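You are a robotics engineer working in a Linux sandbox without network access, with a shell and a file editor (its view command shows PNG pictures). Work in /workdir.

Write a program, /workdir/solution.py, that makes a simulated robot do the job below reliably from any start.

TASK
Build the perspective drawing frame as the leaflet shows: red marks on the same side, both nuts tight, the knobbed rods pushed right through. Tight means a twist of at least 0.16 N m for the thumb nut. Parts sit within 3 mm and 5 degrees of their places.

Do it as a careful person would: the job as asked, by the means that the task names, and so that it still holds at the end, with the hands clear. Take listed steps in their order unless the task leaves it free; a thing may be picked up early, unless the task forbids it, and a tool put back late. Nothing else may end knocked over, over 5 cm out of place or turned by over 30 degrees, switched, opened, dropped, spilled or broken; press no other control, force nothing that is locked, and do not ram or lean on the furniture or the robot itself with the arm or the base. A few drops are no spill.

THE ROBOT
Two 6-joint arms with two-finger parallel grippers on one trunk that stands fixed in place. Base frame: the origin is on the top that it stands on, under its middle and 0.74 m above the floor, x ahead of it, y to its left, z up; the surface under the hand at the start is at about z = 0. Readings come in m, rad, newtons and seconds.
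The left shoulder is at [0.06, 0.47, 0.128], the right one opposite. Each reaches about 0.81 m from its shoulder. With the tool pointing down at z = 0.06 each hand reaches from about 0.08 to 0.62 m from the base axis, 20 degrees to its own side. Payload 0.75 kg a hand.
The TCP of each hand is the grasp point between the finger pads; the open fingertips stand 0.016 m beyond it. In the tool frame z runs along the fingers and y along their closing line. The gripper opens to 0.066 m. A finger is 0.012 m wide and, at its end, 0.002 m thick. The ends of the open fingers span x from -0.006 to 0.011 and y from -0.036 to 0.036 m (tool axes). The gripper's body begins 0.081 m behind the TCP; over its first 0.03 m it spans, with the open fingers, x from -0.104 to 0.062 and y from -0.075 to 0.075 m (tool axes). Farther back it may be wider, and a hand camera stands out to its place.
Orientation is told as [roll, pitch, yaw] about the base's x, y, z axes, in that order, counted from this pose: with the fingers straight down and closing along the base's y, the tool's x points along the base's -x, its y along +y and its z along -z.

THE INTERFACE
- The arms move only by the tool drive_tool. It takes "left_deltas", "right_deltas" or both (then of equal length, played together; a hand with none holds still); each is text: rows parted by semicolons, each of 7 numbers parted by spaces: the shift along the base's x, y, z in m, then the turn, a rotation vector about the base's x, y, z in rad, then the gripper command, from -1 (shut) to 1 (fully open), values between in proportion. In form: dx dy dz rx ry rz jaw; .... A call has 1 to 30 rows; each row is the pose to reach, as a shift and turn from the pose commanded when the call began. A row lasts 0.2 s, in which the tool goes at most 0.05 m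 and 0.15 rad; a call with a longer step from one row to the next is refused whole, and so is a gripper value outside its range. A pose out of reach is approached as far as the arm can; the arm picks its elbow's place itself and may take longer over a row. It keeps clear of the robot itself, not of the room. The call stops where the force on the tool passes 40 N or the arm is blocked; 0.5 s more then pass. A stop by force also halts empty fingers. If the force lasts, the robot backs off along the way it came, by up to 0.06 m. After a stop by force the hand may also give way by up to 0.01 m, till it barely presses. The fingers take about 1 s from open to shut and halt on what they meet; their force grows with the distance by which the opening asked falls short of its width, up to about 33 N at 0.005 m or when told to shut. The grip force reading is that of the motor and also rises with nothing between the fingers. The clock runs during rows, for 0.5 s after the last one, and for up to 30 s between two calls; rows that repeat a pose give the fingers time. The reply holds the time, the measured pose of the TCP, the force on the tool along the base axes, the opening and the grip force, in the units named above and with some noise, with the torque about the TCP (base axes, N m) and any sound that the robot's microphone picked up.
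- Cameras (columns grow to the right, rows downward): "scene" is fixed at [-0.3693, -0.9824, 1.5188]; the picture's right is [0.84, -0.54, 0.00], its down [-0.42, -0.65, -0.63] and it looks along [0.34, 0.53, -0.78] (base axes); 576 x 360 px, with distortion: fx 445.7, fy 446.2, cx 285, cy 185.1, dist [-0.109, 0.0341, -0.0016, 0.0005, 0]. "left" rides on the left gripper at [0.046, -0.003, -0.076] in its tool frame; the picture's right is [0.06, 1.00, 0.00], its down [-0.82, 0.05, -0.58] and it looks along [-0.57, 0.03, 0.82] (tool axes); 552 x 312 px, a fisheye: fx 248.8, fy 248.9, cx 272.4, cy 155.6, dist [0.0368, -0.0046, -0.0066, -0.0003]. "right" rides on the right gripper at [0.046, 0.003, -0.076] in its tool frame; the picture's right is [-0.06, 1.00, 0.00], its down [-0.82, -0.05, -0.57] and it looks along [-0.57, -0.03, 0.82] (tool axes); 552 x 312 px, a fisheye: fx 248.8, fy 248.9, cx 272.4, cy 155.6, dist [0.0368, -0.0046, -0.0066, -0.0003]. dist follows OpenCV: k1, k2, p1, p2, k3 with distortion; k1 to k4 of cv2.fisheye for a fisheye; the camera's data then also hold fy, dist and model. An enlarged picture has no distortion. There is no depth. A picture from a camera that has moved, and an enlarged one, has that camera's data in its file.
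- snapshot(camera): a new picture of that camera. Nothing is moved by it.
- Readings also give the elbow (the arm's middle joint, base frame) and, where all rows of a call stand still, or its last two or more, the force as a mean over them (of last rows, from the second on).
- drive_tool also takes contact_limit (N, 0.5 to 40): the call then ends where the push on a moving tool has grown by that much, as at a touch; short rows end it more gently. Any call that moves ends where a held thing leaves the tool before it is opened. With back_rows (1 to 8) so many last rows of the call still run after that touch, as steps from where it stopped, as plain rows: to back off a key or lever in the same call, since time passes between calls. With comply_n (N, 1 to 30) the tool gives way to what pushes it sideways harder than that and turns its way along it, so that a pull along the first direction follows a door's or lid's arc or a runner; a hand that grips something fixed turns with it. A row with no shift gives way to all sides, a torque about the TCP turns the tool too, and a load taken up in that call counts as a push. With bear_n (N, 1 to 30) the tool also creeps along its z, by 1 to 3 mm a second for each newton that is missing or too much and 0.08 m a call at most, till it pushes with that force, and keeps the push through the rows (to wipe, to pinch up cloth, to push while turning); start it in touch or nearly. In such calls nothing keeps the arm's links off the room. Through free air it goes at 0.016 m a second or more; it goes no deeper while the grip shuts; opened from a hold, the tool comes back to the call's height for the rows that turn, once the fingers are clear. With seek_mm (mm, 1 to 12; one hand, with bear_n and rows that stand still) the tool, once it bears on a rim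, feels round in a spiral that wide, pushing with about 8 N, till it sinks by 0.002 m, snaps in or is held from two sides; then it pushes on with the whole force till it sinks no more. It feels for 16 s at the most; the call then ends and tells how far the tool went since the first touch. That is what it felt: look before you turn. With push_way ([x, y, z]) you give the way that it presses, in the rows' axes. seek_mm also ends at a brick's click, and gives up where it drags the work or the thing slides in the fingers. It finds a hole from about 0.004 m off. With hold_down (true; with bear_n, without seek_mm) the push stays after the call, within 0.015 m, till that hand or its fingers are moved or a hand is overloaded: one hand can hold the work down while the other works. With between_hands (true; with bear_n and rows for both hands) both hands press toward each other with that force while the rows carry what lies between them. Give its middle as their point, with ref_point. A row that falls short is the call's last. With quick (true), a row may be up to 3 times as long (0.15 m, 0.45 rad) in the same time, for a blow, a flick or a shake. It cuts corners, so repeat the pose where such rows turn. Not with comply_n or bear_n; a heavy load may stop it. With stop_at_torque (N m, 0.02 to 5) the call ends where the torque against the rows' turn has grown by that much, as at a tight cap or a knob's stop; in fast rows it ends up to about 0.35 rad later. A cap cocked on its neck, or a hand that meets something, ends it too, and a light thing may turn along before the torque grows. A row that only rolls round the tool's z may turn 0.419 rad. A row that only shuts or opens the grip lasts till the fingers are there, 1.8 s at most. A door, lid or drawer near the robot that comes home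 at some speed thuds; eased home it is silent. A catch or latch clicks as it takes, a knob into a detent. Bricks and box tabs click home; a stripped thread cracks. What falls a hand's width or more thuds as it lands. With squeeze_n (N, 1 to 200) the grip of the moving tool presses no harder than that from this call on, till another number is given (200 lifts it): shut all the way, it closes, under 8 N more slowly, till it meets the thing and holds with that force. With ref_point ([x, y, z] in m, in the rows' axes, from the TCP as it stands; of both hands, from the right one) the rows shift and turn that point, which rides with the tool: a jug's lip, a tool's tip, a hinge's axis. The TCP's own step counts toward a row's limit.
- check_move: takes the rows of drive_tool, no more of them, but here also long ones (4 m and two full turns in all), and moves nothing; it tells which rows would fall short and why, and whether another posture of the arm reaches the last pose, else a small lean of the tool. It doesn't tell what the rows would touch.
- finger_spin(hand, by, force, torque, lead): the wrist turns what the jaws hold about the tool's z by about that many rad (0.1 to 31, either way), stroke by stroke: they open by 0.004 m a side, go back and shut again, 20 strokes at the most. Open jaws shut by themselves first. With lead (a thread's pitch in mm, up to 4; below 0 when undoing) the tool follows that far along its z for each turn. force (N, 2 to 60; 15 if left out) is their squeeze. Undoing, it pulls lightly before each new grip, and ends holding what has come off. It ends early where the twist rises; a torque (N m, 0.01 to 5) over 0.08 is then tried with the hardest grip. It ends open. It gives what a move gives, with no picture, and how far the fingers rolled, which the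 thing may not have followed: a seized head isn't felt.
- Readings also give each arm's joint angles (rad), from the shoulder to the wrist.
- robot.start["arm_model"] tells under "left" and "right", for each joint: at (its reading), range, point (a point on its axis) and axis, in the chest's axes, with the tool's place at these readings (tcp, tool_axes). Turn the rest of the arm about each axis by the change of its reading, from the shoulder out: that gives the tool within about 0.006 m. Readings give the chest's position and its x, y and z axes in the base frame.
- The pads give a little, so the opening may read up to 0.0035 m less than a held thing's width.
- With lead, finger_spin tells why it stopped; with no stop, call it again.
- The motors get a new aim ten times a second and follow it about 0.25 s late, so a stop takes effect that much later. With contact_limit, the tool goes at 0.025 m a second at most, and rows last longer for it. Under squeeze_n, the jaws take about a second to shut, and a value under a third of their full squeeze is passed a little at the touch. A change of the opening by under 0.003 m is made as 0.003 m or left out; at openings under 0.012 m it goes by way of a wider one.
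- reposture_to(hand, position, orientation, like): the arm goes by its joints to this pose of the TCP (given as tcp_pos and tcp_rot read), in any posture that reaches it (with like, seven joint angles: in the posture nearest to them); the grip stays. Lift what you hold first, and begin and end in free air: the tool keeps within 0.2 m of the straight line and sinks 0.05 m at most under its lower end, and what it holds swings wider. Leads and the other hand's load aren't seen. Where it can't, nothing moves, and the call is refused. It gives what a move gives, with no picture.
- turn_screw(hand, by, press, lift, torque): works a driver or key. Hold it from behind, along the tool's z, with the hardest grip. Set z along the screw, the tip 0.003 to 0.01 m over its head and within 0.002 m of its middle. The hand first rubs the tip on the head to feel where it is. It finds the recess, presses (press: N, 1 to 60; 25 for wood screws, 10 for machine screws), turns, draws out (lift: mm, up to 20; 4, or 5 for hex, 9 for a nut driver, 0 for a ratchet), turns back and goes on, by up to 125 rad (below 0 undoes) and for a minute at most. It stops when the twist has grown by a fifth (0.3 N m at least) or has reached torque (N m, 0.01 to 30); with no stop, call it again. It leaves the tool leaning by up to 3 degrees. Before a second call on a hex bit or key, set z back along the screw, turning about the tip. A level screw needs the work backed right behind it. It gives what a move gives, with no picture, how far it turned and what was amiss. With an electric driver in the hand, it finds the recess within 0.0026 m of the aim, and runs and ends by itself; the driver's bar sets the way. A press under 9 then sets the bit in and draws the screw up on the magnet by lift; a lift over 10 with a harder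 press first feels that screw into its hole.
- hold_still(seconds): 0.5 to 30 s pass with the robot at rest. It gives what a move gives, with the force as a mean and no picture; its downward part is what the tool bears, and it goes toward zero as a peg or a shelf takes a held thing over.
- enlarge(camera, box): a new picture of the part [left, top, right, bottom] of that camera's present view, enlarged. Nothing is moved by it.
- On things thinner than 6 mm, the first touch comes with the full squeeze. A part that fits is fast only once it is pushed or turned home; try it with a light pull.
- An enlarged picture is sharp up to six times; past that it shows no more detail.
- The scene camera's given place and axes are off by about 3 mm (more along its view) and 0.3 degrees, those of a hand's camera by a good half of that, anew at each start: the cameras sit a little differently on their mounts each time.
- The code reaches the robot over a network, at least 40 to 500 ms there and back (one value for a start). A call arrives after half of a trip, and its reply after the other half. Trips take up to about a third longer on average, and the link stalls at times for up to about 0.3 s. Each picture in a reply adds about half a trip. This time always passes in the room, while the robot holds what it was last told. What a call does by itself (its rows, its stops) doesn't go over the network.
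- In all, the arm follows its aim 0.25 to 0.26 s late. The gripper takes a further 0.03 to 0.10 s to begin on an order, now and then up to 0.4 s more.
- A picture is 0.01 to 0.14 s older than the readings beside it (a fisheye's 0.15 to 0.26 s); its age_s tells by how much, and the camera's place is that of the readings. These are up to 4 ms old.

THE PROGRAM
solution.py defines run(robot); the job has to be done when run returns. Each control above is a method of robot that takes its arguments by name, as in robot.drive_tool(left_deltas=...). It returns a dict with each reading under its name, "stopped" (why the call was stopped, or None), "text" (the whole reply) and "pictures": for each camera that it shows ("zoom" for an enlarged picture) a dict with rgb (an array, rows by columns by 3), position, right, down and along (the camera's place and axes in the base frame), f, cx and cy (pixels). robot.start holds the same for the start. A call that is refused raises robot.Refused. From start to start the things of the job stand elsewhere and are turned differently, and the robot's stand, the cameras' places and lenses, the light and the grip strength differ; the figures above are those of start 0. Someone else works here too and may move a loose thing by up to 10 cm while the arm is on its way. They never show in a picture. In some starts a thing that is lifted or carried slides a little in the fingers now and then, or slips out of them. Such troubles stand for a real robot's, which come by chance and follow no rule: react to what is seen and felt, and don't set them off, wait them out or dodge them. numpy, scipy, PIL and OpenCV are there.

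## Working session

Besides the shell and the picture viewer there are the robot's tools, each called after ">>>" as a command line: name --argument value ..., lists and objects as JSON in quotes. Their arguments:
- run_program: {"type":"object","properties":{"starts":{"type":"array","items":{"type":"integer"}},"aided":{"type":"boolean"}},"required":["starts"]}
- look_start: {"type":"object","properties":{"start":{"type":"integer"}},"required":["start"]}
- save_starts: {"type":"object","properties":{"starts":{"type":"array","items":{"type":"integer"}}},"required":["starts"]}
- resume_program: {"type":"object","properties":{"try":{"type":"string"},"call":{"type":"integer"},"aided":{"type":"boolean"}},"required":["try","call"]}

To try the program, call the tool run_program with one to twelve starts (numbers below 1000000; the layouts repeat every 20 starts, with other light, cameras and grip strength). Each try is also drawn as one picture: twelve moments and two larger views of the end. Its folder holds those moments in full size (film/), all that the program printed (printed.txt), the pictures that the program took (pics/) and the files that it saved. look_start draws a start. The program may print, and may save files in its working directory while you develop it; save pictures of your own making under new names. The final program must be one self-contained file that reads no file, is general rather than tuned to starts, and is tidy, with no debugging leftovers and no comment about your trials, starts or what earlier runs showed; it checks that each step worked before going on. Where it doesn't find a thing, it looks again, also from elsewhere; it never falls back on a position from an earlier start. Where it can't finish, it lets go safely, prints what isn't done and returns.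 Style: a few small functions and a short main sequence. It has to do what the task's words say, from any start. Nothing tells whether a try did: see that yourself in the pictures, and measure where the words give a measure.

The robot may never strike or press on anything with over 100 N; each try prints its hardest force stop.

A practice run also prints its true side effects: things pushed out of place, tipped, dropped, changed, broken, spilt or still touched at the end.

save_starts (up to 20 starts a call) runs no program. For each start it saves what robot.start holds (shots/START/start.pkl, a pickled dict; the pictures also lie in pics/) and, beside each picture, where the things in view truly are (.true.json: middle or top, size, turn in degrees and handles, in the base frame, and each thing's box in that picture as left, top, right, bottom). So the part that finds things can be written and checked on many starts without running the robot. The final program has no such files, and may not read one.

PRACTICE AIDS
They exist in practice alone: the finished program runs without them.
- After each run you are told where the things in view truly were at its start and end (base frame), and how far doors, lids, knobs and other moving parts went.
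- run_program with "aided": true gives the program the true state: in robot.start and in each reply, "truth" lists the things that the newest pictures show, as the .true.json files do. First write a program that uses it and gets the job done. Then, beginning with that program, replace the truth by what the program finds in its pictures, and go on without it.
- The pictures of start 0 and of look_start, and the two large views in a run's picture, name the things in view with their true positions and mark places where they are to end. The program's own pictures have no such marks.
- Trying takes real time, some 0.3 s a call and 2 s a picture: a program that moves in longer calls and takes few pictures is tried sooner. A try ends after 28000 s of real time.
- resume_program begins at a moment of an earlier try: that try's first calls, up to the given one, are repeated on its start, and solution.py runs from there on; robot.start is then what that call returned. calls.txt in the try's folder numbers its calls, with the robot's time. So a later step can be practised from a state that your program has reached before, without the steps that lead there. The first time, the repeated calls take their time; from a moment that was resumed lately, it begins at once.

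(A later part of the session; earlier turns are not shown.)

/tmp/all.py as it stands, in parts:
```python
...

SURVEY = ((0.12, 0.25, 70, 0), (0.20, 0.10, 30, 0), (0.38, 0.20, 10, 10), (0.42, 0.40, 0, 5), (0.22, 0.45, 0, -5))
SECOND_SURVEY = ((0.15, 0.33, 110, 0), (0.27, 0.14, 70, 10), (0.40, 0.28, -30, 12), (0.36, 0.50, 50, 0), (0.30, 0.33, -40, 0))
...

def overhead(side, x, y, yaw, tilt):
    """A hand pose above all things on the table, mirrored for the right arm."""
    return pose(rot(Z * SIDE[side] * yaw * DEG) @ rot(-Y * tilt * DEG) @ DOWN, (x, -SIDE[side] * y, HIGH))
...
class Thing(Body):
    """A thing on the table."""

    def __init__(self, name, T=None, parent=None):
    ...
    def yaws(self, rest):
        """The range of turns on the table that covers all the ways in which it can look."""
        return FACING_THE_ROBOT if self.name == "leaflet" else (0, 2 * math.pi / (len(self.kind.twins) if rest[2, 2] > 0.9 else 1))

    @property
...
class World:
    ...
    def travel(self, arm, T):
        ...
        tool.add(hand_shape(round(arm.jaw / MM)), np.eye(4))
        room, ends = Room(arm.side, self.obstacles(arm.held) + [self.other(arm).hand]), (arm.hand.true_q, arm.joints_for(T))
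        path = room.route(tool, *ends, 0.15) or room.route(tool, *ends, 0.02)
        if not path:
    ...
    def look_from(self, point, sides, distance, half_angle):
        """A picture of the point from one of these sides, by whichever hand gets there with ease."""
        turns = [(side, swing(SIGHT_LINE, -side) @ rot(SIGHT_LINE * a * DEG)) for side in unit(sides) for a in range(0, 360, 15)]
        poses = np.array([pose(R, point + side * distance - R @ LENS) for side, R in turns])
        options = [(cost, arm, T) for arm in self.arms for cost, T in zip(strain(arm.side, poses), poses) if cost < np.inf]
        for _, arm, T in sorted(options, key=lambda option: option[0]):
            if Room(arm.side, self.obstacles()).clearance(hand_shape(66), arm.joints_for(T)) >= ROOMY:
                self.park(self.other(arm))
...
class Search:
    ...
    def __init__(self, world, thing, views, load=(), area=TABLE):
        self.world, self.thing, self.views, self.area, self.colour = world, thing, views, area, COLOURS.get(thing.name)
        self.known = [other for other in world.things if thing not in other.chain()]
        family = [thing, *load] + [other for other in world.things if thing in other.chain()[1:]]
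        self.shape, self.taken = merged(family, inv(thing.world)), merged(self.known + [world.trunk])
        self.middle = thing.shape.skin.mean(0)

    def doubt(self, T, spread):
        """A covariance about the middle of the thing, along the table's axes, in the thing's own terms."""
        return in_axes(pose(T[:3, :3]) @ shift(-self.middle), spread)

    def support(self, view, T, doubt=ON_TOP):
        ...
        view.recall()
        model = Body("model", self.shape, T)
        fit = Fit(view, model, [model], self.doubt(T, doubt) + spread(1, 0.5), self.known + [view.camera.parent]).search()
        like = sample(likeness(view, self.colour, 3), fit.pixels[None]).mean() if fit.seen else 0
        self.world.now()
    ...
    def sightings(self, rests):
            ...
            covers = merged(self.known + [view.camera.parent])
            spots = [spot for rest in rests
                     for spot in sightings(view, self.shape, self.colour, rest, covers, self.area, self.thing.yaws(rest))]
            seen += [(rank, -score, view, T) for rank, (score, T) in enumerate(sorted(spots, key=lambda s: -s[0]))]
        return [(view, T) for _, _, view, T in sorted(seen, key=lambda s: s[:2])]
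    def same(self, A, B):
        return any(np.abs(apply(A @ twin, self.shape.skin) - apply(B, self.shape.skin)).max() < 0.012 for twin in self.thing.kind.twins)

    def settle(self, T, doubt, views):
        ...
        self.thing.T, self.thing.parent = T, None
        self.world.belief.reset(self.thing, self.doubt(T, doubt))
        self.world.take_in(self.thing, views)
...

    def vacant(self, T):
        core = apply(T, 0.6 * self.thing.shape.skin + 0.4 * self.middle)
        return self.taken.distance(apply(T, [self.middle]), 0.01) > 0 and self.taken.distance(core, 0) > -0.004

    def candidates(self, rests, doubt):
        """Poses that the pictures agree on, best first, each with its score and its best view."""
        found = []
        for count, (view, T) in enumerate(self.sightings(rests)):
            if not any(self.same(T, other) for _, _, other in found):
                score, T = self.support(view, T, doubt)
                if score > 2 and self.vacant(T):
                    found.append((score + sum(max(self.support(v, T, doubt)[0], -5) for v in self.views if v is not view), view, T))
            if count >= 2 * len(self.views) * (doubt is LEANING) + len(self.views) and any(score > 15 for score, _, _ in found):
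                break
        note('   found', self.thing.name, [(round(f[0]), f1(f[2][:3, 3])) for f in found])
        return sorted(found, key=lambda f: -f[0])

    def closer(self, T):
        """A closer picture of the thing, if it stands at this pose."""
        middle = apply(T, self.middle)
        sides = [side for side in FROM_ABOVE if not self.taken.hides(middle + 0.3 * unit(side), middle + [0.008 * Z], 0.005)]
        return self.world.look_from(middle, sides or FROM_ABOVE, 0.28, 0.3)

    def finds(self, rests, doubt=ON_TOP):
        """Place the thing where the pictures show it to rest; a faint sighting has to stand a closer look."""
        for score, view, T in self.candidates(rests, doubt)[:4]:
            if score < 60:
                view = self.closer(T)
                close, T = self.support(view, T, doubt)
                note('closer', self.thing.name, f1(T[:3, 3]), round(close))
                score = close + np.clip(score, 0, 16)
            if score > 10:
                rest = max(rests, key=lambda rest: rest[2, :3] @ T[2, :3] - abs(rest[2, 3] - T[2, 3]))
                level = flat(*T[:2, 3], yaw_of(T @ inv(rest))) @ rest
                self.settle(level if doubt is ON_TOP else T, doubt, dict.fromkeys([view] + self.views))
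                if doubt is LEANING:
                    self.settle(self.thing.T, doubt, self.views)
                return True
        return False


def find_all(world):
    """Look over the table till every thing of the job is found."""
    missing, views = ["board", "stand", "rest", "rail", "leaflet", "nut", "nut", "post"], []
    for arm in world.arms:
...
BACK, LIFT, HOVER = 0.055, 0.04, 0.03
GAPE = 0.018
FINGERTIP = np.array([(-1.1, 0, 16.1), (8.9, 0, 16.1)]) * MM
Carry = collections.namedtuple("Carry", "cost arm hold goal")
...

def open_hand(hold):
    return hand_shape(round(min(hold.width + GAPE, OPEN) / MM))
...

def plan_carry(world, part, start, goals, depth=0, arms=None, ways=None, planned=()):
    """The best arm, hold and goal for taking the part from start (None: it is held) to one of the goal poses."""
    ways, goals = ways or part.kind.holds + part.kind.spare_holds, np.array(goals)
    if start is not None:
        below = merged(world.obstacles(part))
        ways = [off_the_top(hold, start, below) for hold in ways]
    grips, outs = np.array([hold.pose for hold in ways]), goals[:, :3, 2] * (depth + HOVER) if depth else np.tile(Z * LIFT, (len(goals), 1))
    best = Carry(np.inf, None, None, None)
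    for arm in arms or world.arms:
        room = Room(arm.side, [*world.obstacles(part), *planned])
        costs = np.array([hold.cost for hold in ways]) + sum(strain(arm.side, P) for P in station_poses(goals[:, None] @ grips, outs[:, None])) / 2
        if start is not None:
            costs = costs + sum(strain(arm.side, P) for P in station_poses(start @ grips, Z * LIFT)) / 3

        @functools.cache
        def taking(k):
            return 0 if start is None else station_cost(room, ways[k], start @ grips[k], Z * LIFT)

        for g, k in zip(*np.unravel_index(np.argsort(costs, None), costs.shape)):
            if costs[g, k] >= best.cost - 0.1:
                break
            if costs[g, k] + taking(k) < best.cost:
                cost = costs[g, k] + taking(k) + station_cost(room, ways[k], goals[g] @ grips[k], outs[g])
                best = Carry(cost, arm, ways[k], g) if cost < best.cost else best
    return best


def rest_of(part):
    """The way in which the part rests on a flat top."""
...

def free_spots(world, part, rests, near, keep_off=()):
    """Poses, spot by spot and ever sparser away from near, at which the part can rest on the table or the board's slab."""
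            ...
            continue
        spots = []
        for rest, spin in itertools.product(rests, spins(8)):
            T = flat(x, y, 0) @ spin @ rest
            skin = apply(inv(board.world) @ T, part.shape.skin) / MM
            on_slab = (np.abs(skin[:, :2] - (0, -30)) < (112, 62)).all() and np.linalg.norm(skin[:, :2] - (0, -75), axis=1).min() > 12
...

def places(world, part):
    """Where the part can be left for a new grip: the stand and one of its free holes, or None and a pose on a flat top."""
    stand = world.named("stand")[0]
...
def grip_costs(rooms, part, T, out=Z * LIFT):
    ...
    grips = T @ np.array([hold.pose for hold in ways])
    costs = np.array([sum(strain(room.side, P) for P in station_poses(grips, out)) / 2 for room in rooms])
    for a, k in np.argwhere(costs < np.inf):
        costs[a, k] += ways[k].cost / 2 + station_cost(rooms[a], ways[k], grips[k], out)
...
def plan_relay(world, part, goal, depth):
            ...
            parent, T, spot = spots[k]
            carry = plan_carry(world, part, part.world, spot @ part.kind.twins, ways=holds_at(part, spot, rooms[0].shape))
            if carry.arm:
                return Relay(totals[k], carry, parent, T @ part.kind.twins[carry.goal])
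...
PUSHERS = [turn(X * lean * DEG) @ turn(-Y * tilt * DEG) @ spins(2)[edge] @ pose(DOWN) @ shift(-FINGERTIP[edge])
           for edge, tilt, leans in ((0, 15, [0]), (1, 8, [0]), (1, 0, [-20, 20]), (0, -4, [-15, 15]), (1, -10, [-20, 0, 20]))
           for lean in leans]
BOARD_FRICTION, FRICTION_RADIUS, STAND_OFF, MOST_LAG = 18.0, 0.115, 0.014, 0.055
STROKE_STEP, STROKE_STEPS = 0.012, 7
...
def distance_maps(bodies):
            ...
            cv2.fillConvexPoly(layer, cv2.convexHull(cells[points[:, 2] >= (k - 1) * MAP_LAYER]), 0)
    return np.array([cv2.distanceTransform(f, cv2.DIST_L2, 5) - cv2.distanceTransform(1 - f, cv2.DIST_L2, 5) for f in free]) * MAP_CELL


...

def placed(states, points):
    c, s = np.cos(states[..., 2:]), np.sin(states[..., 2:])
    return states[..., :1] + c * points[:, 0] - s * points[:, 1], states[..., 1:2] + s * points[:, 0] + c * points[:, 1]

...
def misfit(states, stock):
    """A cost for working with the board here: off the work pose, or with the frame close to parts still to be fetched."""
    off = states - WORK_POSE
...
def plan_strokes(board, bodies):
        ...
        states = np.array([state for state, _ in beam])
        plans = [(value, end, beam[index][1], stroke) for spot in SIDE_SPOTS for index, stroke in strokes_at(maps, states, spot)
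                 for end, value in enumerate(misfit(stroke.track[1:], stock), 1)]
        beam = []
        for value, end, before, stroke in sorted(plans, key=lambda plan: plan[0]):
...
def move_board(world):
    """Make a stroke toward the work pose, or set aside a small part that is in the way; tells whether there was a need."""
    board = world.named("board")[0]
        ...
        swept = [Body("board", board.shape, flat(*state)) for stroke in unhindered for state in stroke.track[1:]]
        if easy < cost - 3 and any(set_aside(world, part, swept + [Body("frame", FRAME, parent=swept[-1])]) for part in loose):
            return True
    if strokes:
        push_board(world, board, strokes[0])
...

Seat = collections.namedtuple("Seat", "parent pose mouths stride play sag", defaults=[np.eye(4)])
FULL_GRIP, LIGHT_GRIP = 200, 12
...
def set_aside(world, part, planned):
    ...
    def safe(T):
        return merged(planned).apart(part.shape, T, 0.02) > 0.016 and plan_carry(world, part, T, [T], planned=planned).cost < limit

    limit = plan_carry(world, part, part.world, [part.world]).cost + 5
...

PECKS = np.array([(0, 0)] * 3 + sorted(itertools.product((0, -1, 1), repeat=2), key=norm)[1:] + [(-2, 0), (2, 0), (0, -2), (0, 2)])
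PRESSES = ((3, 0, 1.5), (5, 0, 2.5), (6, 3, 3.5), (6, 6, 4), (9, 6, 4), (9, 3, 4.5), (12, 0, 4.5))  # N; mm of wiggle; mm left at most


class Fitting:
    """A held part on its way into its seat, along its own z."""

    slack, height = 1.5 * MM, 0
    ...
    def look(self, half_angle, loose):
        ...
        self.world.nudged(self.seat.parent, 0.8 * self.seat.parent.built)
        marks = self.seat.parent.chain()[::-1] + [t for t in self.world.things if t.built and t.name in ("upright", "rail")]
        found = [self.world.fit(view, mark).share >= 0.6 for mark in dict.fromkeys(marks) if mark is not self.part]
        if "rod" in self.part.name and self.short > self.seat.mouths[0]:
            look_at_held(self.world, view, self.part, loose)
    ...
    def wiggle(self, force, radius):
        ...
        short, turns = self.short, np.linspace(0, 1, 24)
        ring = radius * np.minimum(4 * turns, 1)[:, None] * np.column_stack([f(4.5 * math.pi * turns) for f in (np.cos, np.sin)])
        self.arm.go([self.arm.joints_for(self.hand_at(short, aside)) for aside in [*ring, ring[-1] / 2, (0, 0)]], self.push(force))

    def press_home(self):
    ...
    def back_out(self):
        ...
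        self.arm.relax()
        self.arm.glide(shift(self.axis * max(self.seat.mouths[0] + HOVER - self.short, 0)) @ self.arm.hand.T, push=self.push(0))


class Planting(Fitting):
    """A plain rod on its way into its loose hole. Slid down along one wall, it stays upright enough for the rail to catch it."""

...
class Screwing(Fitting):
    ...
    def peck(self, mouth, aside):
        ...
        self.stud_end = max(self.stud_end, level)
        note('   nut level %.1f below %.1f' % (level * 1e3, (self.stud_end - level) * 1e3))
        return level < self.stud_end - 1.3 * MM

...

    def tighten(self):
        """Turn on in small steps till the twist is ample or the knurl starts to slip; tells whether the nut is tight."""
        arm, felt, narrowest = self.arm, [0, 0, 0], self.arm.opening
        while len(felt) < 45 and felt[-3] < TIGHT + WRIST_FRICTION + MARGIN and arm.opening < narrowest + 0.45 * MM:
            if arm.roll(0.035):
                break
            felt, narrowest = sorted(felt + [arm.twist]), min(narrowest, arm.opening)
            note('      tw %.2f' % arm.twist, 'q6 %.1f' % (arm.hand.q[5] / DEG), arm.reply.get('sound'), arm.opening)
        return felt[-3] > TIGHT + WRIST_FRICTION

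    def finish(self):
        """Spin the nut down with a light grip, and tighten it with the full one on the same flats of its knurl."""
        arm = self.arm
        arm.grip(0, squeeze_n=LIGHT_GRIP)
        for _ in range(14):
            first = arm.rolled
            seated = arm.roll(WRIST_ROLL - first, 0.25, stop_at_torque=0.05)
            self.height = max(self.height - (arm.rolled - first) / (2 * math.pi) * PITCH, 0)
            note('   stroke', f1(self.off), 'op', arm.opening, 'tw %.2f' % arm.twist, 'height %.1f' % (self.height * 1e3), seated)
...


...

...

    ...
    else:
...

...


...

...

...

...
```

```bash
cd /workdir; cat > /tmp/t2.py <<'E'
exec(open('/workdir/dev/e.py').read())
between('h_world','SURVEY = ','def overhead','''# Stations above the table: x, y (mirrored for the right arm), and the hand's yaw and tilt in degrees.
SURVEY = ((0.12, 0.25, 70, 0), (0.20, 0.10, 30, 0), (0.38, 0.20, 10, 10), (0.42, 0.40, 0, 5), (0.22, 0.45, 0, -5))
SECOND_SURVEY = ((0.15, 0.33, 110, 0), (0.27, 0.14, 70, 10), (0.40, 0.28, -30, 12), (0.36, 0.50, 50, 0),
                 (0.30, 0.33, -40, 0))
PARK, HIGH = (0.20, 0.42, 0, 0), 0.29
SIGHT_LINE = rot(-Y * 18 * DEG) @ Z
FROM_ABOVE = [(-0.2, 0, 1), (-0.6, 0, 1), (-0.4, 0.5, 1), (-0.4, -0.5, 1), (0.2, 0.4, 1), (0.2, -0.4, 1)]
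FACING_THE_ROBOT = (-120 * DEG, -60 * DEG)
ON_TOP, LEANING = spread((6, 6, 0), (0, 0, 4)), spread((6, 6, 10), (9, 9, 4))
SLACK = {"upright": spread((0.5, 0.5, 0.3), (0.3, 0.3, 1)), "rod": spread((0.5, 0.5, 0.3), (2.5, 2.5, 0)),
         "peep sight": spread((0.7, 0.7, 0.3), (2, 2, 2)), "knobbed rod": spread((0.4, 0.7, 3), (0.3, 0.1, 0))}


''')
sub('h_world','''    """A hand pose above all things on the table, mirrored for the right arm."""''','''    """The hand's pose at a station."""''')
sub('h_world','''    """A thing on the table."""
''','''    """A thing on the table. A part knows its seat once it is built in, and its origin and destination once gripped."""
''')
sub('h_world','''        return FACING_THE_ROBOT if self.name == "leaflet" else (0, 2 * math.pi / (len(self.kind.twins) if rest[2, 2] > 0.9 else 1))
''','''        if self.name == "leaflet":
            return FACING_THE_ROBOT
        return 0, 2 * math.pi / (len(self.kind.twins) if rest[2, 2] > 0.9 else 1)
''')
sub('h_world','''        room, ends = Room(arm.side, self.obstacles(arm.held) + [self.other(arm).hand]), (arm.hand.true_q, arm.joints_for(T))
''','''        room = Room(arm.side, self.obstacles(arm.held) + [self.other(arm).hand])
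        ends = arm.hand.true_q, arm.joints_for(T)
''')
sub('h_world','''        turns = [(side, swing(SIGHT_LINE, -side) @ rot(SIGHT_LINE * a * DEG)) for side in unit(sides) for a in range(0, 360, 15)]
''','''        turns = [(side, swing(SIGHT_LINE, -side) @ rot(SIGHT_LINE * roll * DEG))
                 for side in unit(sides) for roll in range(0, 360, 15)]
''')
sub('h_world','''        options = [(cost, arm, T) for arm in self.arms for cost, T in zip(strain(arm.side, poses), poses) if cost < np.inf]
''','''        options = [(cost, arm, T) for arm in self.arms
                   for cost, T in zip(strain(arm.side, poses), poses) if cost < np.inf]
''')
sub('h_world','''        self.world, self.thing, self.views, self.area, self.colour = world, thing, views, area, COLOURS.get(thing.name)
''','''        self.world, self.thing, self.views, self.area = world, thing, views, area
''')
sub('h_world','''        self.middle = thing.shape.skin.mean(0)

    def doubt(self, T, spread):
        """A covariance about the middle of the thing, along the table's axes, in the thing's own terms."""
        return in_axes(pose(T[:3, :3]) @ shift(-self.middle), spread)
''','''        self.middle, self.colour = thing.shape.skin.mean(0), COLOURS.get(thing.name)

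    def own_terms(self, T, doubt):
        """A covariance about the middle of the thing, along the table's axes, in the thing's own terms."""
        return in_axes(pose(T[:3, :3]) @ shift(-self.middle), doubt)
''')
sub('h_world','''        model = Body("model", self.shape, T)
        fit = Fit(view, model, [model], self.doubt(T, doubt) + spread(1, 0.5), self.known + [view.camera.parent]).search()
''','''        model, cov = Body("model", self.shape, T), self.own_terms(T, doubt) + spread(1, 0.5)
        fit = Fit(view, model, [model], cov, self.known + [view.camera.parent]).search()
''')
sub('h_world','self.doubt(T, doubt))','self.own_terms(T, doubt))')
sub('h_world','''            spots = [spot for rest in rests
                     for spot in sightings(view, self.shape, self.colour, rest, covers, self.area, self.thing.yaws(rest))]
''','''            spots = []
            for rest in rests:
                spots += sightings(view, self.shape, self.colour, rest, covers, self.area, self.thing.yaws(rest))
''')
sub('h_world','''        return any(np.abs(apply(A @ twin, self.shape.skin) - apply(B, self.shape.skin)).max() < 0.012 for twin in self.thing.kind.twins)
''','''        skin = self.shape.skin
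        return any(np.abs(apply(A @ twin, skin) - apply(B, skin)).max() < 0.012 for twin in self.thing.kind.twins)
''')
sub('h_world','''    def vacant(self, T):
''','''    def vacant(self, T):
        """Whether nothing else is known to stand there."""
''')
between('h_world','    def candidates(','def find_all','''    def candidates(self, rests, doubt):
        """Poses that the pictures agree on, best first, each with its score and its best view."""
        found, enough = [], len(self.views) * (3 if doubt is LEANING else 1)
        for count, (view, T) in enumerate(self.sightings(rests)):
            if not any(self.same(T, other) for _, _, other in found):
                score, T = self.support(view, T, doubt)
                if score > 2 and self.vacant(T):
                    score += sum(max(self.support(other, T, doubt)[0], -5) for other in self.views if other is not view)
                    found.append((score, view, T))
            if count >= enough and any(score > 15 for score, _, _ in found):
                break
        return sorted(found, key=lambda f: -f[0])

    def closer(self, T):
        """A closer picture of the thing, if it stands at this pose."""
        middle = apply(T, self.middle)
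        sides = [side for side in FROM_ABOVE
                 if not self.taken.hides(middle + 0.3 * unit(side), middle + [0.008 * Z], 0.005)]
        return self.world.look_from(middle, sides or FROM_ABOVE, 0.28, 0.3)

    def finds(self, rests, doubt=ON_TOP):
        """Place the thing where the pictures show it to rest; a faint sighting has to stand a closer look."""
        for score, view, T in self.candidates(rests, doubt)[:4]:
            if score < 60:
                try:
                    view = self.closer(T)
                except Trouble:
                    continue
                close, T = self.support(view, T, doubt)
                score = close + np.clip(score, 0, 16)
            if score > 10:
                rest = max(rests, key=lambda rest: rest[2, :3] @ T[2, :3] - abs(rest[2, 3] - T[2, 3]))
                level = flat(*T[:2, 3], yaw_of(T @ inv(rest))) @ rest
                self.settle(level if doubt is ON_TOP else T, doubt, dict.fromkeys([view] + self.views))
                if doubt is LEANING:
                    self.settle(self.thing.T, doubt, self.views)
                return True
        return False


''')
# carry
between('i_carry','def plan_carry','def rest_of','''def plan_carry(world, part, start, goals, depth=0, arms=None, ways=None, planned=()):
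    """The best arm, hold and goal for taking the part from start (None: it is held) to one of the goal poses."""
    ways, goals = ways or part.kind.holds + part.kind.spare_holds, np.array(goals)
    if start is not None:
        below = merged(world.obstacles(part))
        ways = [off_the_top(hold, start, below) for hold in ways]
    outs = goals[:, :3, 2] * (depth + HOVER) if depth else np.tile(Z * LIFT, (len(goals), 1))
    grips, best = np.array([hold.pose for hold in ways]), Carry(np.inf, None, None, None)
    for arm in arms or world.arms:
        room = Room(arm.side, [*world.obstacles(part), *planned])
        costs = [hold.cost for hold in ways] + station_strain(arm.side, goals[:, None] @ grips, outs[:, None]) / 2
        if start is not None:
            costs += station_strain(arm.side, start @ grips, Z * LIFT) / 3

        @functools.cache
        def taking(k):
            return 0 if start is None else station_cost(room, ways[k], start @ grips[k], Z * LIFT)

        for g, k in zip(*np.unravel_index(np.argsort(costs, None), costs.shape)):
            if costs[g, k] >= best.cost - 0.1:
                break
            if costs[g, k] + taking(k) < best.cost:
                cost = costs[g, k] + taking(k) + station_cost(room, ways[k], goals[g] @ grips[k], outs[g])
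                best = Carry(cost, arm, ways[k], g) if cost < best.cost else best
    return best


''')
sub('i_carry','''def open_hand(hold):''','''def station_strain(side, T, out):
    return sum(strain(side, P) for P in station_poses(T, out))


def open_hand(hold):''')
between('i_carry','def free_spots','def places','''def top_height(board, part, T):
    """The height of the free top, table or the board's slab, on which a part can rest at T; None if there is none."""
    on_board = inv(board.world) @ T
    skin = apply(on_board, part.shape.skin)[:, :2] / MM
    if (np.abs(skin - (0, -30)) < (112, 62)).all() and np.linalg.norm(skin - (0, -75), axis=1).min() > 12:
        return 25 * MM
    return 0 if board.shape.apart(part.shape, on_board, ELBOW_ROOM) >= ELBOW_ROOM else None


def free_spots(world, part, rests, near, keep_off=()):
    """Poses at which the part can rest, spot by spot and ever sparser away from near."""
    board = world.named("board")[0]
    others = merged([body for body in world.obstacles(part) if body is not board] + list(keep_off))
    rests = [shift(-apply(rest, part.shape.skin.mean(0)) * (1, 1, 0)) @ rest for rest in rests]
    grid, found = np.mgrid[0.07:0.5:0.02, -0.5:0.5:0.025].reshape(2, -1).T, []
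    for place in sorted(grid, key=lambda place: norm(place - near[:2])):
        if any(norm(place - other) < 0.004 * len(found) for other in found):
            continue
        spots = []
        for rest, spin in itertools.product(rests, spins(8)):
            T = flat(*place, 0) @ spin @ rest
            height = top_height(board, part, T)
            if height is not None:
                T = shift(Z * height) @ T
                new = not any(np.allclose(T, spot @ twin) for spot in spots for twin in part.kind.twins)
                if new and others.apart(part.shape, T, ELBOW_ROOM) >= ELBOW_ROOM:
                    spots.append(T)
        if spots:
            found.append(place)
            yield spots


''')
sub('i_carry','GAPE = 0.018\n','GAPE, ELBOW_ROOM = 0.018, 0.03\n')
sub('i_carry','''"""Where the part can be left for a new grip: the stand and one of its free holes, or None and a pose on a flat top."""''','''"""Where the part can be left for a new grip: the stand and one of its free holes, or None and a pose on a top."""''')
sub('i_carry','''    costs = np.array([sum(strain(room.side, P) for P in station_poses(grips, out)) / 2 for room in rooms])
''','''    costs = np.array([station_strain(room.side, grips, out) / 2 for room in rooms])
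''')
sub('i_carry','''            carry = plan_carry(world, part, part.world, spot @ part.kind.twins, ways=holds_at(part, spot, rooms[0].shape))
''','''            ways = holds_at(part, spot, rooms[0].shape)
            carry = plan_carry(world, part, part.world, spot @ part.kind.twins, ways=ways)
''')
# board
sub('j_board','''           for edge, tilt, leans in ((0, 15, [0]), (1, 8, [0]), (1, 0, [-20, 20]), (0, -4, [-15, 15]), (1, -10, [-20, 0, 20]))
''','''           for edge, tilt, leans in ((0, 15, [0]), (1, 8, [0]), (1, 0, [-20, 20]), (0, -4, [-15, 15]),
                                     (1, -10, [-20, 0, 20]))
''')
sub('j_board','''    return np.array([cv2.distanceTransform(f, cv2.DIST_L2, 5) - cv2.distanceTransform(1 - f, cv2.DIST_L2, 5) for f in free]) * MAP_CELL
''','''    return MAP_CELL * np.array([cv2.distanceTransform(layer, cv2.DIST_L2, 5)
                                - cv2.distanceTransform(1 - layer, cv2.DIST_L2, 5) for layer in free])
''')
sub('j_board','''"""A cost for working with the board here: off the work pose, or with the frame close to parts still to be fetched."""''','''"""A cost for working with the board here: off the work pose, or with the frame close to parts to be fetched."""''')
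sub('j_board','''def placed(states, points):
''','''def placed(states, points):
    """The x and y of points that ride with the board."""
''')
sub('j_board','''        plans = [(value, end, beam[index][1], stroke) for spot in SIDE_SPOTS for index, stroke in strokes_at(maps, states, spot)
''','''        plans = [(value, end, beam[index][1], stroke)
                 for spot in SIDE_SPOTS for index, stroke in strokes_at(maps, states, spot)
''')
sub('j_board','''"""Make a stroke toward the work pose, or set aside a small part that is in the way; tells whether there was a need."""''','''"""Make a stroke toward the work pose, or set aside a part that is in the way; tells whether there was a need."""''')
sub('j_board','''        if easy < cost - 3 and any(set_aside(world, part, swept + [Body("frame", FRAME, parent=swept[-1])]) for part in loose):
            return True
''','''        swept += [Body("frame", FRAME, parent=last) for last in swept[-1:]]
        if easy < cost - 3 and any(set_aside(world, part, swept) for part in loose):
            return True
''')
# build
sub('k_build','''        return merged(planned).apart(part.shape, T, 0.02) > 0.016 and plan_carry(world, part, T, [T], planned=planned).cost < limit
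''','''        untouched = merged(planned).apart(part.shape, T, 0.02) > 0.016
        return untouched and plan_carry(world, part, T, [T], planned=planned).cost < limit
''')
between('k_build','PECKS = ','class Fitting','''PECKS = np.array([(0, 0)] * 3 + sorted(itertools.product((0, -1, 1), repeat=2), key=norm)[1:]
                 + [(-2, 0), (2, 0), (0, -2), (0, 2)])
# Tries at pressing a part home: the force in N, the wiggle before it in mm, and the mm that may be left.
PRESSES = ((3, 0, 1.5), (5, 0, 2.5), (6, 3, 3.5), (6, 6, 4), (9, 6, 4), (9, 3, 4.5), (12, 0, 4.5))


''')
sub('k_build','''Seat = collections''','''# A seat is a pose on a parent. Its mouths are how far short of it the part meets a hole, the stride is the step by
# which to feel round for one, and play and sag tell how the part may stand once it is let go.
Seat = collections''')
sub('k_build','''        marks = self.seat.parent.chain()[::-1] + [t for t in self.world.things if t.built and t.name in ("upright", "rail")]
''','''        marks = self.seat.parent.chain()[::-1]
        marks += [thing for thing in self.world.things if thing.built and thing.name in ("upright", "rail")]
''')
sub('k_build','''        ring = radius * np.minimum(4 * turns, 1)[:, None] * np.column_stack([f(4.5 * math.pi * turns) for f in (np.cos, np.sin)])
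        self.arm.go([self.arm.joints_for(self.hand_at(short, aside)) for aside in [*ring, ring[-1] / 2, (0, 0)]], self.push(force))
''','''        ring = np.column_stack([np.cos(4.5 * math.pi * turns), np.sin(4.5 * math.pi * turns)])
        ring *= radius * np.minimum(4 * turns, 1)[:, None]
        joints = [self.arm.joints_for(self.hand_at(short, aside)) for aside in [*ring, ring[-1] / 2, (0, 0)]]
        self.arm.go(joints, self.push(force))
''')
sub('k_build','''        self.arm.glide(shift(self.axis * max(self.seat.mouths[0] + HOVER - self.short, 0)) @ self.arm.hand.T, push=self.push(0))
''','''        out = self.axis * max(self.seat.mouths[0] + HOVER - self.short, 0)
        self.arm.glide(shift(out) @ self.arm.hand.T, push=self.push(0))
''')
sub('k_build','''"""A plain rod on its way into its loose hole. Slid down along one wall, it stays upright enough for the rail to catch it."""''','''"""A plain rod on its way into its loose hole. Slid down along one wall, it stays upright enough for the rail."""''')
sub('k_build','''        note('   nut level %.1f below %.1f' % (level * 1e3, (self.stud_end - level) * 1e3))
''','')
between('k_build','    def tighten(self)','FITTINGS = ','''    def tighten(self):
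        """Turn on in small steps till the twist is ample or the knurl starts to slip; gives the twist on the nut."""
        arm, felt, narrowest = self.arm, [0, 0, 0], self.arm.opening
        while len(felt) < 45 and felt[-3] < TIGHT + WRIST_FRICTION + MARGIN and arm.opening < narrowest + 0.45 * MM:
            if arm.roll(0.035):
                break
            felt, narrowest = sorted(felt + [arm.twist]), min(narrowest, arm.opening)
        return felt[-3] - WRIST_FRICTION

    def finish(self):
        """Spin the nut down with a light grip, and tighten it with the full one on the same flats of its knurl."""
        arm = self.arm
        arm.grip(0, squeeze_n=LIGHT_GRIP)
        for _ in range(14):
            first = arm.rolled
            seated = arm.roll(WRIST_ROLL - first, 0.25, stop_at_torque=0.05)
            self.height = max(self.height - (arm.rolled - first) / (2 * math.pi) * PITCH, 0)
            if seated:
                self.grip_anew(-math.pi * (arm.rolled > 0.5), FULL_GRIP)
                torque = self.tighten()
                if torque > TIGHT:
                    print(f"A thumb nut is tightened with at least {torque:.2f} N m.")
                    self.height = 0
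                    return self.leave(BACK)
            self.grip_anew(-WRIST_ROLL - arm.rolled, LIGHT_GRIP)
        self.leave(BACK)
        raise Trouble("a nut does not get tight")


''')
sub('k_build','''        fitting.twin = turn(Z * (SIDE[arm.side] * arm.joints_for(fitting.hand_at(0))[5] + WRIST_ROLL)) @ fitting.twin
''','''        fitting.twin = turn(Z * (SIDE[arm.side] * arm.joints_for(fitting.hand_at(0))[5] + WRIST_ROLL)) @ fitting.twin
''')
sub('k_build','''    plans = [(plan_carry(world, part, part.world, seat_poses(part, seat), seat.mouths[0], ways=part.kind.holds), part) for part in parts]
''','''    """How to bring one of the parts straight to the seat, and which."""
    plans = [(plan_carry(world, part, part.world, seat_poses(part, seat), seat.mouths[0], ways=part.kind.holds), part)
             for part in parts]
''')
sub('k_build','''        fit_in(world, arm, Seat(parent, T, [30 * MM - apply(T, arm.held.shape.skin)[:, 2].min()], 1 * MM, spread(0.5, 2)))
''','''        depth = 30 * MM - apply(T, arm.held.shape.skin)[:, 2].min()
        fit_in(world, arm, Seat(parent, T, [depth], 1 * MM, spread(0.5, 2)))
''')
sub('k_build','''"""Build in one part of this name, from whatever state an earlier attempt has left. A second seat lies halfway in."""''','''"""Build in one part of this name, from whatever state an earlier attempt has left. A second seat is halfway in."""''')
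between('k_build','def steps(',None,'''def steps(world):
    """The leaflet's steps: a part's name and its seat, and a seat halfway in where it may need a new grip."""
    board, rail, post = (world.named(name)[0] for name in ("board", "rail", "post"))
    hole = at(0, 0, 99)
    in_one_hole = in_axes(inv(hole), spread((0.4, 0.4, 3), (2, 0.7, 0))), hole @ turn(Y * 5 * DEG) @ inv(hole)
    in_both_holes = spread((0.4, 0.4, 3), (0.2, 0.2, 0))
    for x in (91, -91):
        yield "upright", Seat(board, at(x, 65, 37), [24 * MM], 0.6 * MM, spread((0.4, 0.4, 0.2), (0.4, 0.4, 1.5)))
    for x in (40, 0, -40):
        yield "rod", Seat(board, at(x, 75, 13), [24 * MM], 1.5 * MM, spread(0.3, (2.5, 2.5, 0)))
    yield "rail", Seat(board, at(0, 69, 157), [24 * MM], 1.5 * MM, spread(0.4, 1))
    for x in (91, -91):
        yield "nut", Seat(rail, at(x, -4, 16), [8.5 * MM], 1.3 * MM, spread((0.4, 0.4, 1), (0.5, 0.5, 0)))
    for z in (77, 117):
        yield ("knobbed rod", Seat(board, at(-110, 65, 0) @ lying(z), [212 * MM, 30 * MM], 1.6 * MM, in_both_holes),
               Seat(board, at(-8, 65, 0) @ lying(z), [110 * MM], 1.6 * MM, *in_one_hole))
    yield "post", Seat(board, at(0, -75, 25), [14 * MM], 0.6 * MM, spread(0.4, 1))
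    yield "peep sight", Seat(post, at(0, 0, 31.8), [16 * MM], 0.6 * MM, spread(0.4, 1))
''')
between('l_check','ASTRAY = ','def stray','''ASTRAY = {"upright": spread((0.2, 0.2, 0.3), (1, 0.2, 1)), "rod": spread(0.2, (1, 1, 0)),
          "rail": spread((0.3, 2, 0.2), (1, 0, 0.3)), "nut": spread((0.2, 0.2, 1), 0),
          "knobbed rod": spread((0.2, 1, 3), (0.2, 0, 0)), "post": spread((0.2, 0.2, 2), 0.5),
          "peep sight": spread((0.2, 0.2, 2), 1)}
# Points to look at, and the sides to look from, in the board's axes.
INSPECTION = (((95, 65, 115), (0.5, -0.55, 0.65)), ((-80, 65, 115), (-0.5, -0.55, 0.65)),
              ((0, -75, 55), (0.6, 0.2, 0.75)))
MOVABLE, TOLERANCE = ("knobbed rod", "post", "peep sight", "rail"), 1.8 * MM


''')
between('l_check',"    note('INSPECT'",'def true_up','''    return [part for part in parts if part.name in MOVABLE and stray(part) > TOLERANCE]


''')
sub('m_main','''    return not thing.built and (find_fallen(world, thing, views, area) if thing.kind.holds else search.finds(thing.kind.rests))
''','''    if thing.built:
        return False
    return find_fallen(world, thing, views, area) if thing.kind.holds else search.finds(thing.kind.rests)
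''')
sub('m_main','''"""Whether a part that has left the fingers is found: where it was bound for, where it came from, or below the hand."""''','''"""Whether a part that has left the fingers is found: at its destination, at its origin, or below the hand."""''')
between('m_main','def build(',None,'''def build(world):
    for step in steps(world):
        persist(world, install, *step)


def run(robot):
    world = World(robot)
    try:
        find_all(world)
        bring_board(world)
        build(world)
        persist(world, true_up)
        print("The frame is built, and its parts are seen to be in their places.")
    except (Trouble, robot.Refused) as trouble:
        loose = [thing.name for thing in world.things if thing.kind.holds and not thing.built]
        print(f"The frame is not finished: {trouble}. Parts not built in: {', '.join(loose) or 'none that were found'}.")
    withdraw(world)
''')
sub('/workdir/dev/trace.py','_bfit=Belief.fit','''_fs=Fit.search
def fs_(self,*a):
    r=_fs(self,*a); self.result=inv(self.view.camera.world)@self.body.world; return r
Fit.search=fs_
Arm.force=property(lambda s:np.array(s.reply[s.side+'_force'],float))
_bfit=Belief.fit''')
sub('/workdir/dev/trace.py','import io, base64','''traced(Screwing,'tighten',lambda f:None,lambda r,f:f'{r:.2f} height {f.height*1e3:.1f} '+('TOO HIGH' if f.height>2.5*MM else ''))
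traced(Screwing,'peck',lambda f,*a:None,lambda r,f,m,a:f'nut {r} level {(f.stud_end-arm_frames(f.arm.side,f.arm.hand.q)[0][2,3])*1e3:.1f}')
traced(Arm,'feel',lambda *a:None,lambda r,a,*k:f'{r} {f1(a.force,1)}')
traced(Search,'candidates',lambda *a:None,lambda r,s,*a:f'{s.thing.name} {[(round(f[0]), f1(f[2][:3, 3])) for f in r[:5]]}')
traced(None,'inspect',lambda w:None,lambda r,w:'INSPECT '+' '.join(f'{p.name[:3]}{f1(apply(p.T, p.shape.skin.mean(0)) - apply(p.seat.pose, p.shape.skin.mean(0)))}' for p in w.things if p.built))
import io, base64''')
sub('/workdir/dev/trace.py','def resumed(w): build(w); persist','''def resumed(w):
    for step in itertools.islice(steps(w),sum(t.built for t in w.things),None): persist(w,install,*step)
    persist''')
E
python3 /tmp/t2.py; cat src/[a-y]_*.py > /tmp/all.py; python3 dev/unused.py /tmp/all.py;  for f in src/*.py; do awk -v f=$(basename $f .py) 'length>120{print f":"FNR": "$0}' $f; done; cat dev/p1.py | head -40
```

```text
unused ['_']
undefined ['trouble']
long plan_carry 24
long plan_relay 24
long guesses 23
long route 27
d_parts:107: Kind = collections.namedtuple("Kind", "shape twins rests holds spare_holds", defaults=[[np.eye(4)], [np.eye(4)], [], []])
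f_arm:91:         """Joint angles for a pose; at the joints' limits, those that bring the hand, or what it holds, closest to it."""
m_main:123:         print(f"The frame is not finished: {trouble}. Parts not built in: {', '.join(loose) or 'none that were found'}.")
from tw import *
import traceback
S.DROOP[:]=0; S.dead_band=lambda s,q:np.zeros(6); S.STIFFNESS[:]=1e9
S.World.confirm=lambda *a:None
S.Fitting.off=0; S.note=S.f1=S.d6=lambda *a:None
S.Screwing.finish=lambda f:(setattr(f,'height',0),f.leave(S.BACK)); S.Screwing.peck=S.Fitting.peck; S.look_at_held=lambda *a:True; S.Fitting.look=lambda *a:True; S.World.fit=lambda *a:type('F',(),dict(share=1,seen=100)); S.persist=lambda w,a,*k:a(w,*k)
f0=S.fetch; out=[]
def tilt(h): return round(math.copysign(angle(h.pose[:3,2],-Z),-h.pose[2,0])/DEG)
def fetch(W,part,c):
    W.robot.width=c.hold.width-0.002; out.append(f'{part.name[:3]}:{c.arm.side[0]}{tilt(c.hold)}/{c.cost:.1f}'); f0(W,part,c)
S.fetch=fetch
p0=S.put_down
def put_down(W,arm,goal): out.append(f'>({goal[0,3]*1e3:.0f},{goal[1,3]*1e3:.0f},{goal[2,3]*1e3:.0f})'); p0(W,arm,goal)
S.put_down=put_down
r0=Mock.reply
def reply(s):
    r=r0(s)
    for k in SIDE:
        if r[k+'_opening']<1e-4: r[k+'_opening']=getattr(s,'width') if 'width' in s.__dict__ else 0
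    return r
Mock.reply=reply
for s in map(int,sys.argv[1:]):
    W=true_world(s); out.clear(); t0=time.time()
    try:
        S.bring_board(W); b=W.named('board')[0].T; out.append(f'B({b[0,3]*1e3:.0f},{b[1,3]*1e3:.0f},{yaw_of(b)/DEG:.0f}) {time.time()-t0:.0f}s'); S.build(W); S.true_up(W); S.withdraw(W)
    except S.Trouble as e: out.append('TROUBLE '+str(e))
    except Exception: traceback.print_exc()
    print(s,' '.join(out),f'| {time.time()-t0:.0f}s sim {W.robot.time:.0f}',flush=True)
```

```bash
cd /workdir; cat > /tmp/t3.py <<'E'
exec(open('/workdir/dev/e.py').read())
sub('d_parts','''Kind = collections.namedtuple("Kind", "shape twins rests holds spare_holds", defaults=[[np.eye(4)], [np.eye(4)], [], []])''','''Kind = collections.namedtuple("Kind", "shape twins rests holds spare_holds",
                              defaults=[[np.eye(4)], [np.eye(4)], [], []])''')
sub('f_arm','''"""Joint angles for a pose; at the joints' limits, those that bring the hand, or what it holds, closest to it."""''','''"""Joint angles for a pose; at their limits, those that bring the hand, or what it holds, closest to it."""''')
sub('k_build','with at least {torque','with about {torque')
sub('m_main','''        loose = [thing.name for thing in world.things if thing.kind.holds and not thing.built]
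        print(f"The frame is not finished: {trouble}. Parts not built in: {', '.join(loose) or 'none that were found'}.")
''','''        loose = ", ".join(thing.name for thing in world.things if thing.kind.holds and not thing.built)
        print(f"The frame is not finished: {trouble}." + f" Not built in: {loose}." * bool(loose))
''')
E
python3 /tmp/t3.py; cd dev; head -12 tw.py; (OMP_NUM_THREADS=1 timeout 560 python3 p1.py 0 3 6 > /tmp/p1a.txt 2>&1 &) ; OMP_NUM_THREADS=1 timeout 560 python3 p1.py 17 9 > /tmp/p1b.txt 2>&1; cut -c1-330 /tmp/p1a.txt /tmp/p1b.txt
```

```text
"""A world set up from the truth, with the kinematic mock."""
from mock import *
import json
def true_world(s):
    m=Mock(s); W=World(m); tr=m.start['truth']
    for t in tr:
        n=next((k for k in ('board','stand','rest','rail','leaflet','nut','post') if k in t['name']),None)
        if not n: continue
        T=flat(*t['centre'][:2],t['yaw']*DEG)
        if n=='post': T=T@at(0,0,14) if t['tilt']<45 else T@at(-16.5,0,0)@(lying(8,90) if t['foot_top_z'][1]<0.019 else lying(11))
        b=Thing(n,T); W.things.append(b); W.belief.reset(b,ON_TOP)
        for k,P in STOCK.get(n,[]): p=Thing(k,P,b); W.things.append(p); W.belief.reset(p,SLACK[k])
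17 pos:l0/0.0 >(210,200,14) B(200,20,-77) 49s upr:l16/0.5 upr:l0/0.0 rod:l8/0.1 rod:l0/0.0 rod:l0/0.0 rai:r-12/2.1 nut:r0/2.1 nut:r0/2.5 >(190,-25,25) nut:l0/2.5 kno:r-45/2.1 kno:r-45/2.2 pos:l16/1.5 pee:l16/1.8 | 92s sim 819
9 B(225,32,-97) 2s upr:l16/0.6 upr:l0/0.0 rod:l8/0.1 rod:l0/0.0 rod:l0/0.0 rai:r12/2.8 nut:r0/2.1 nut:r0/2.1 >(190,-0,25) nut:l0/2.1 kno:r-45/2.3 kno:r-45/2.4 pos:l0/0.0 pee:l16/0.5 | 33s sim 705
```

```bash
sleep 45; cut -c1-330 /tmp/p1a.txt; cd /workdir; cat src/[a-y]_*.py > solution.py; python3 -m py_compile solution.py; cp solution.py keep/solution_041.py; cp -r src keep/src_041; wc solution.py
```

```text
0 B(221,-36,-102) 100s upr:l32/3.4 upr:l0/0.0 rod:l24/1.6 rod:l16/0.5 rod:l8/0.1 rai:r0/1.4 nut:r0/2.1 nut:r0/2.1 >(190,-0,25) nut:l0/2.3 kno:r-70/2.3 kno:r-53/2.8 kno:r-45/2.4 pos:l0/0.0 pee:l16/0.5 | 138s sim 865
  2494  14794 114412 solution.py
```

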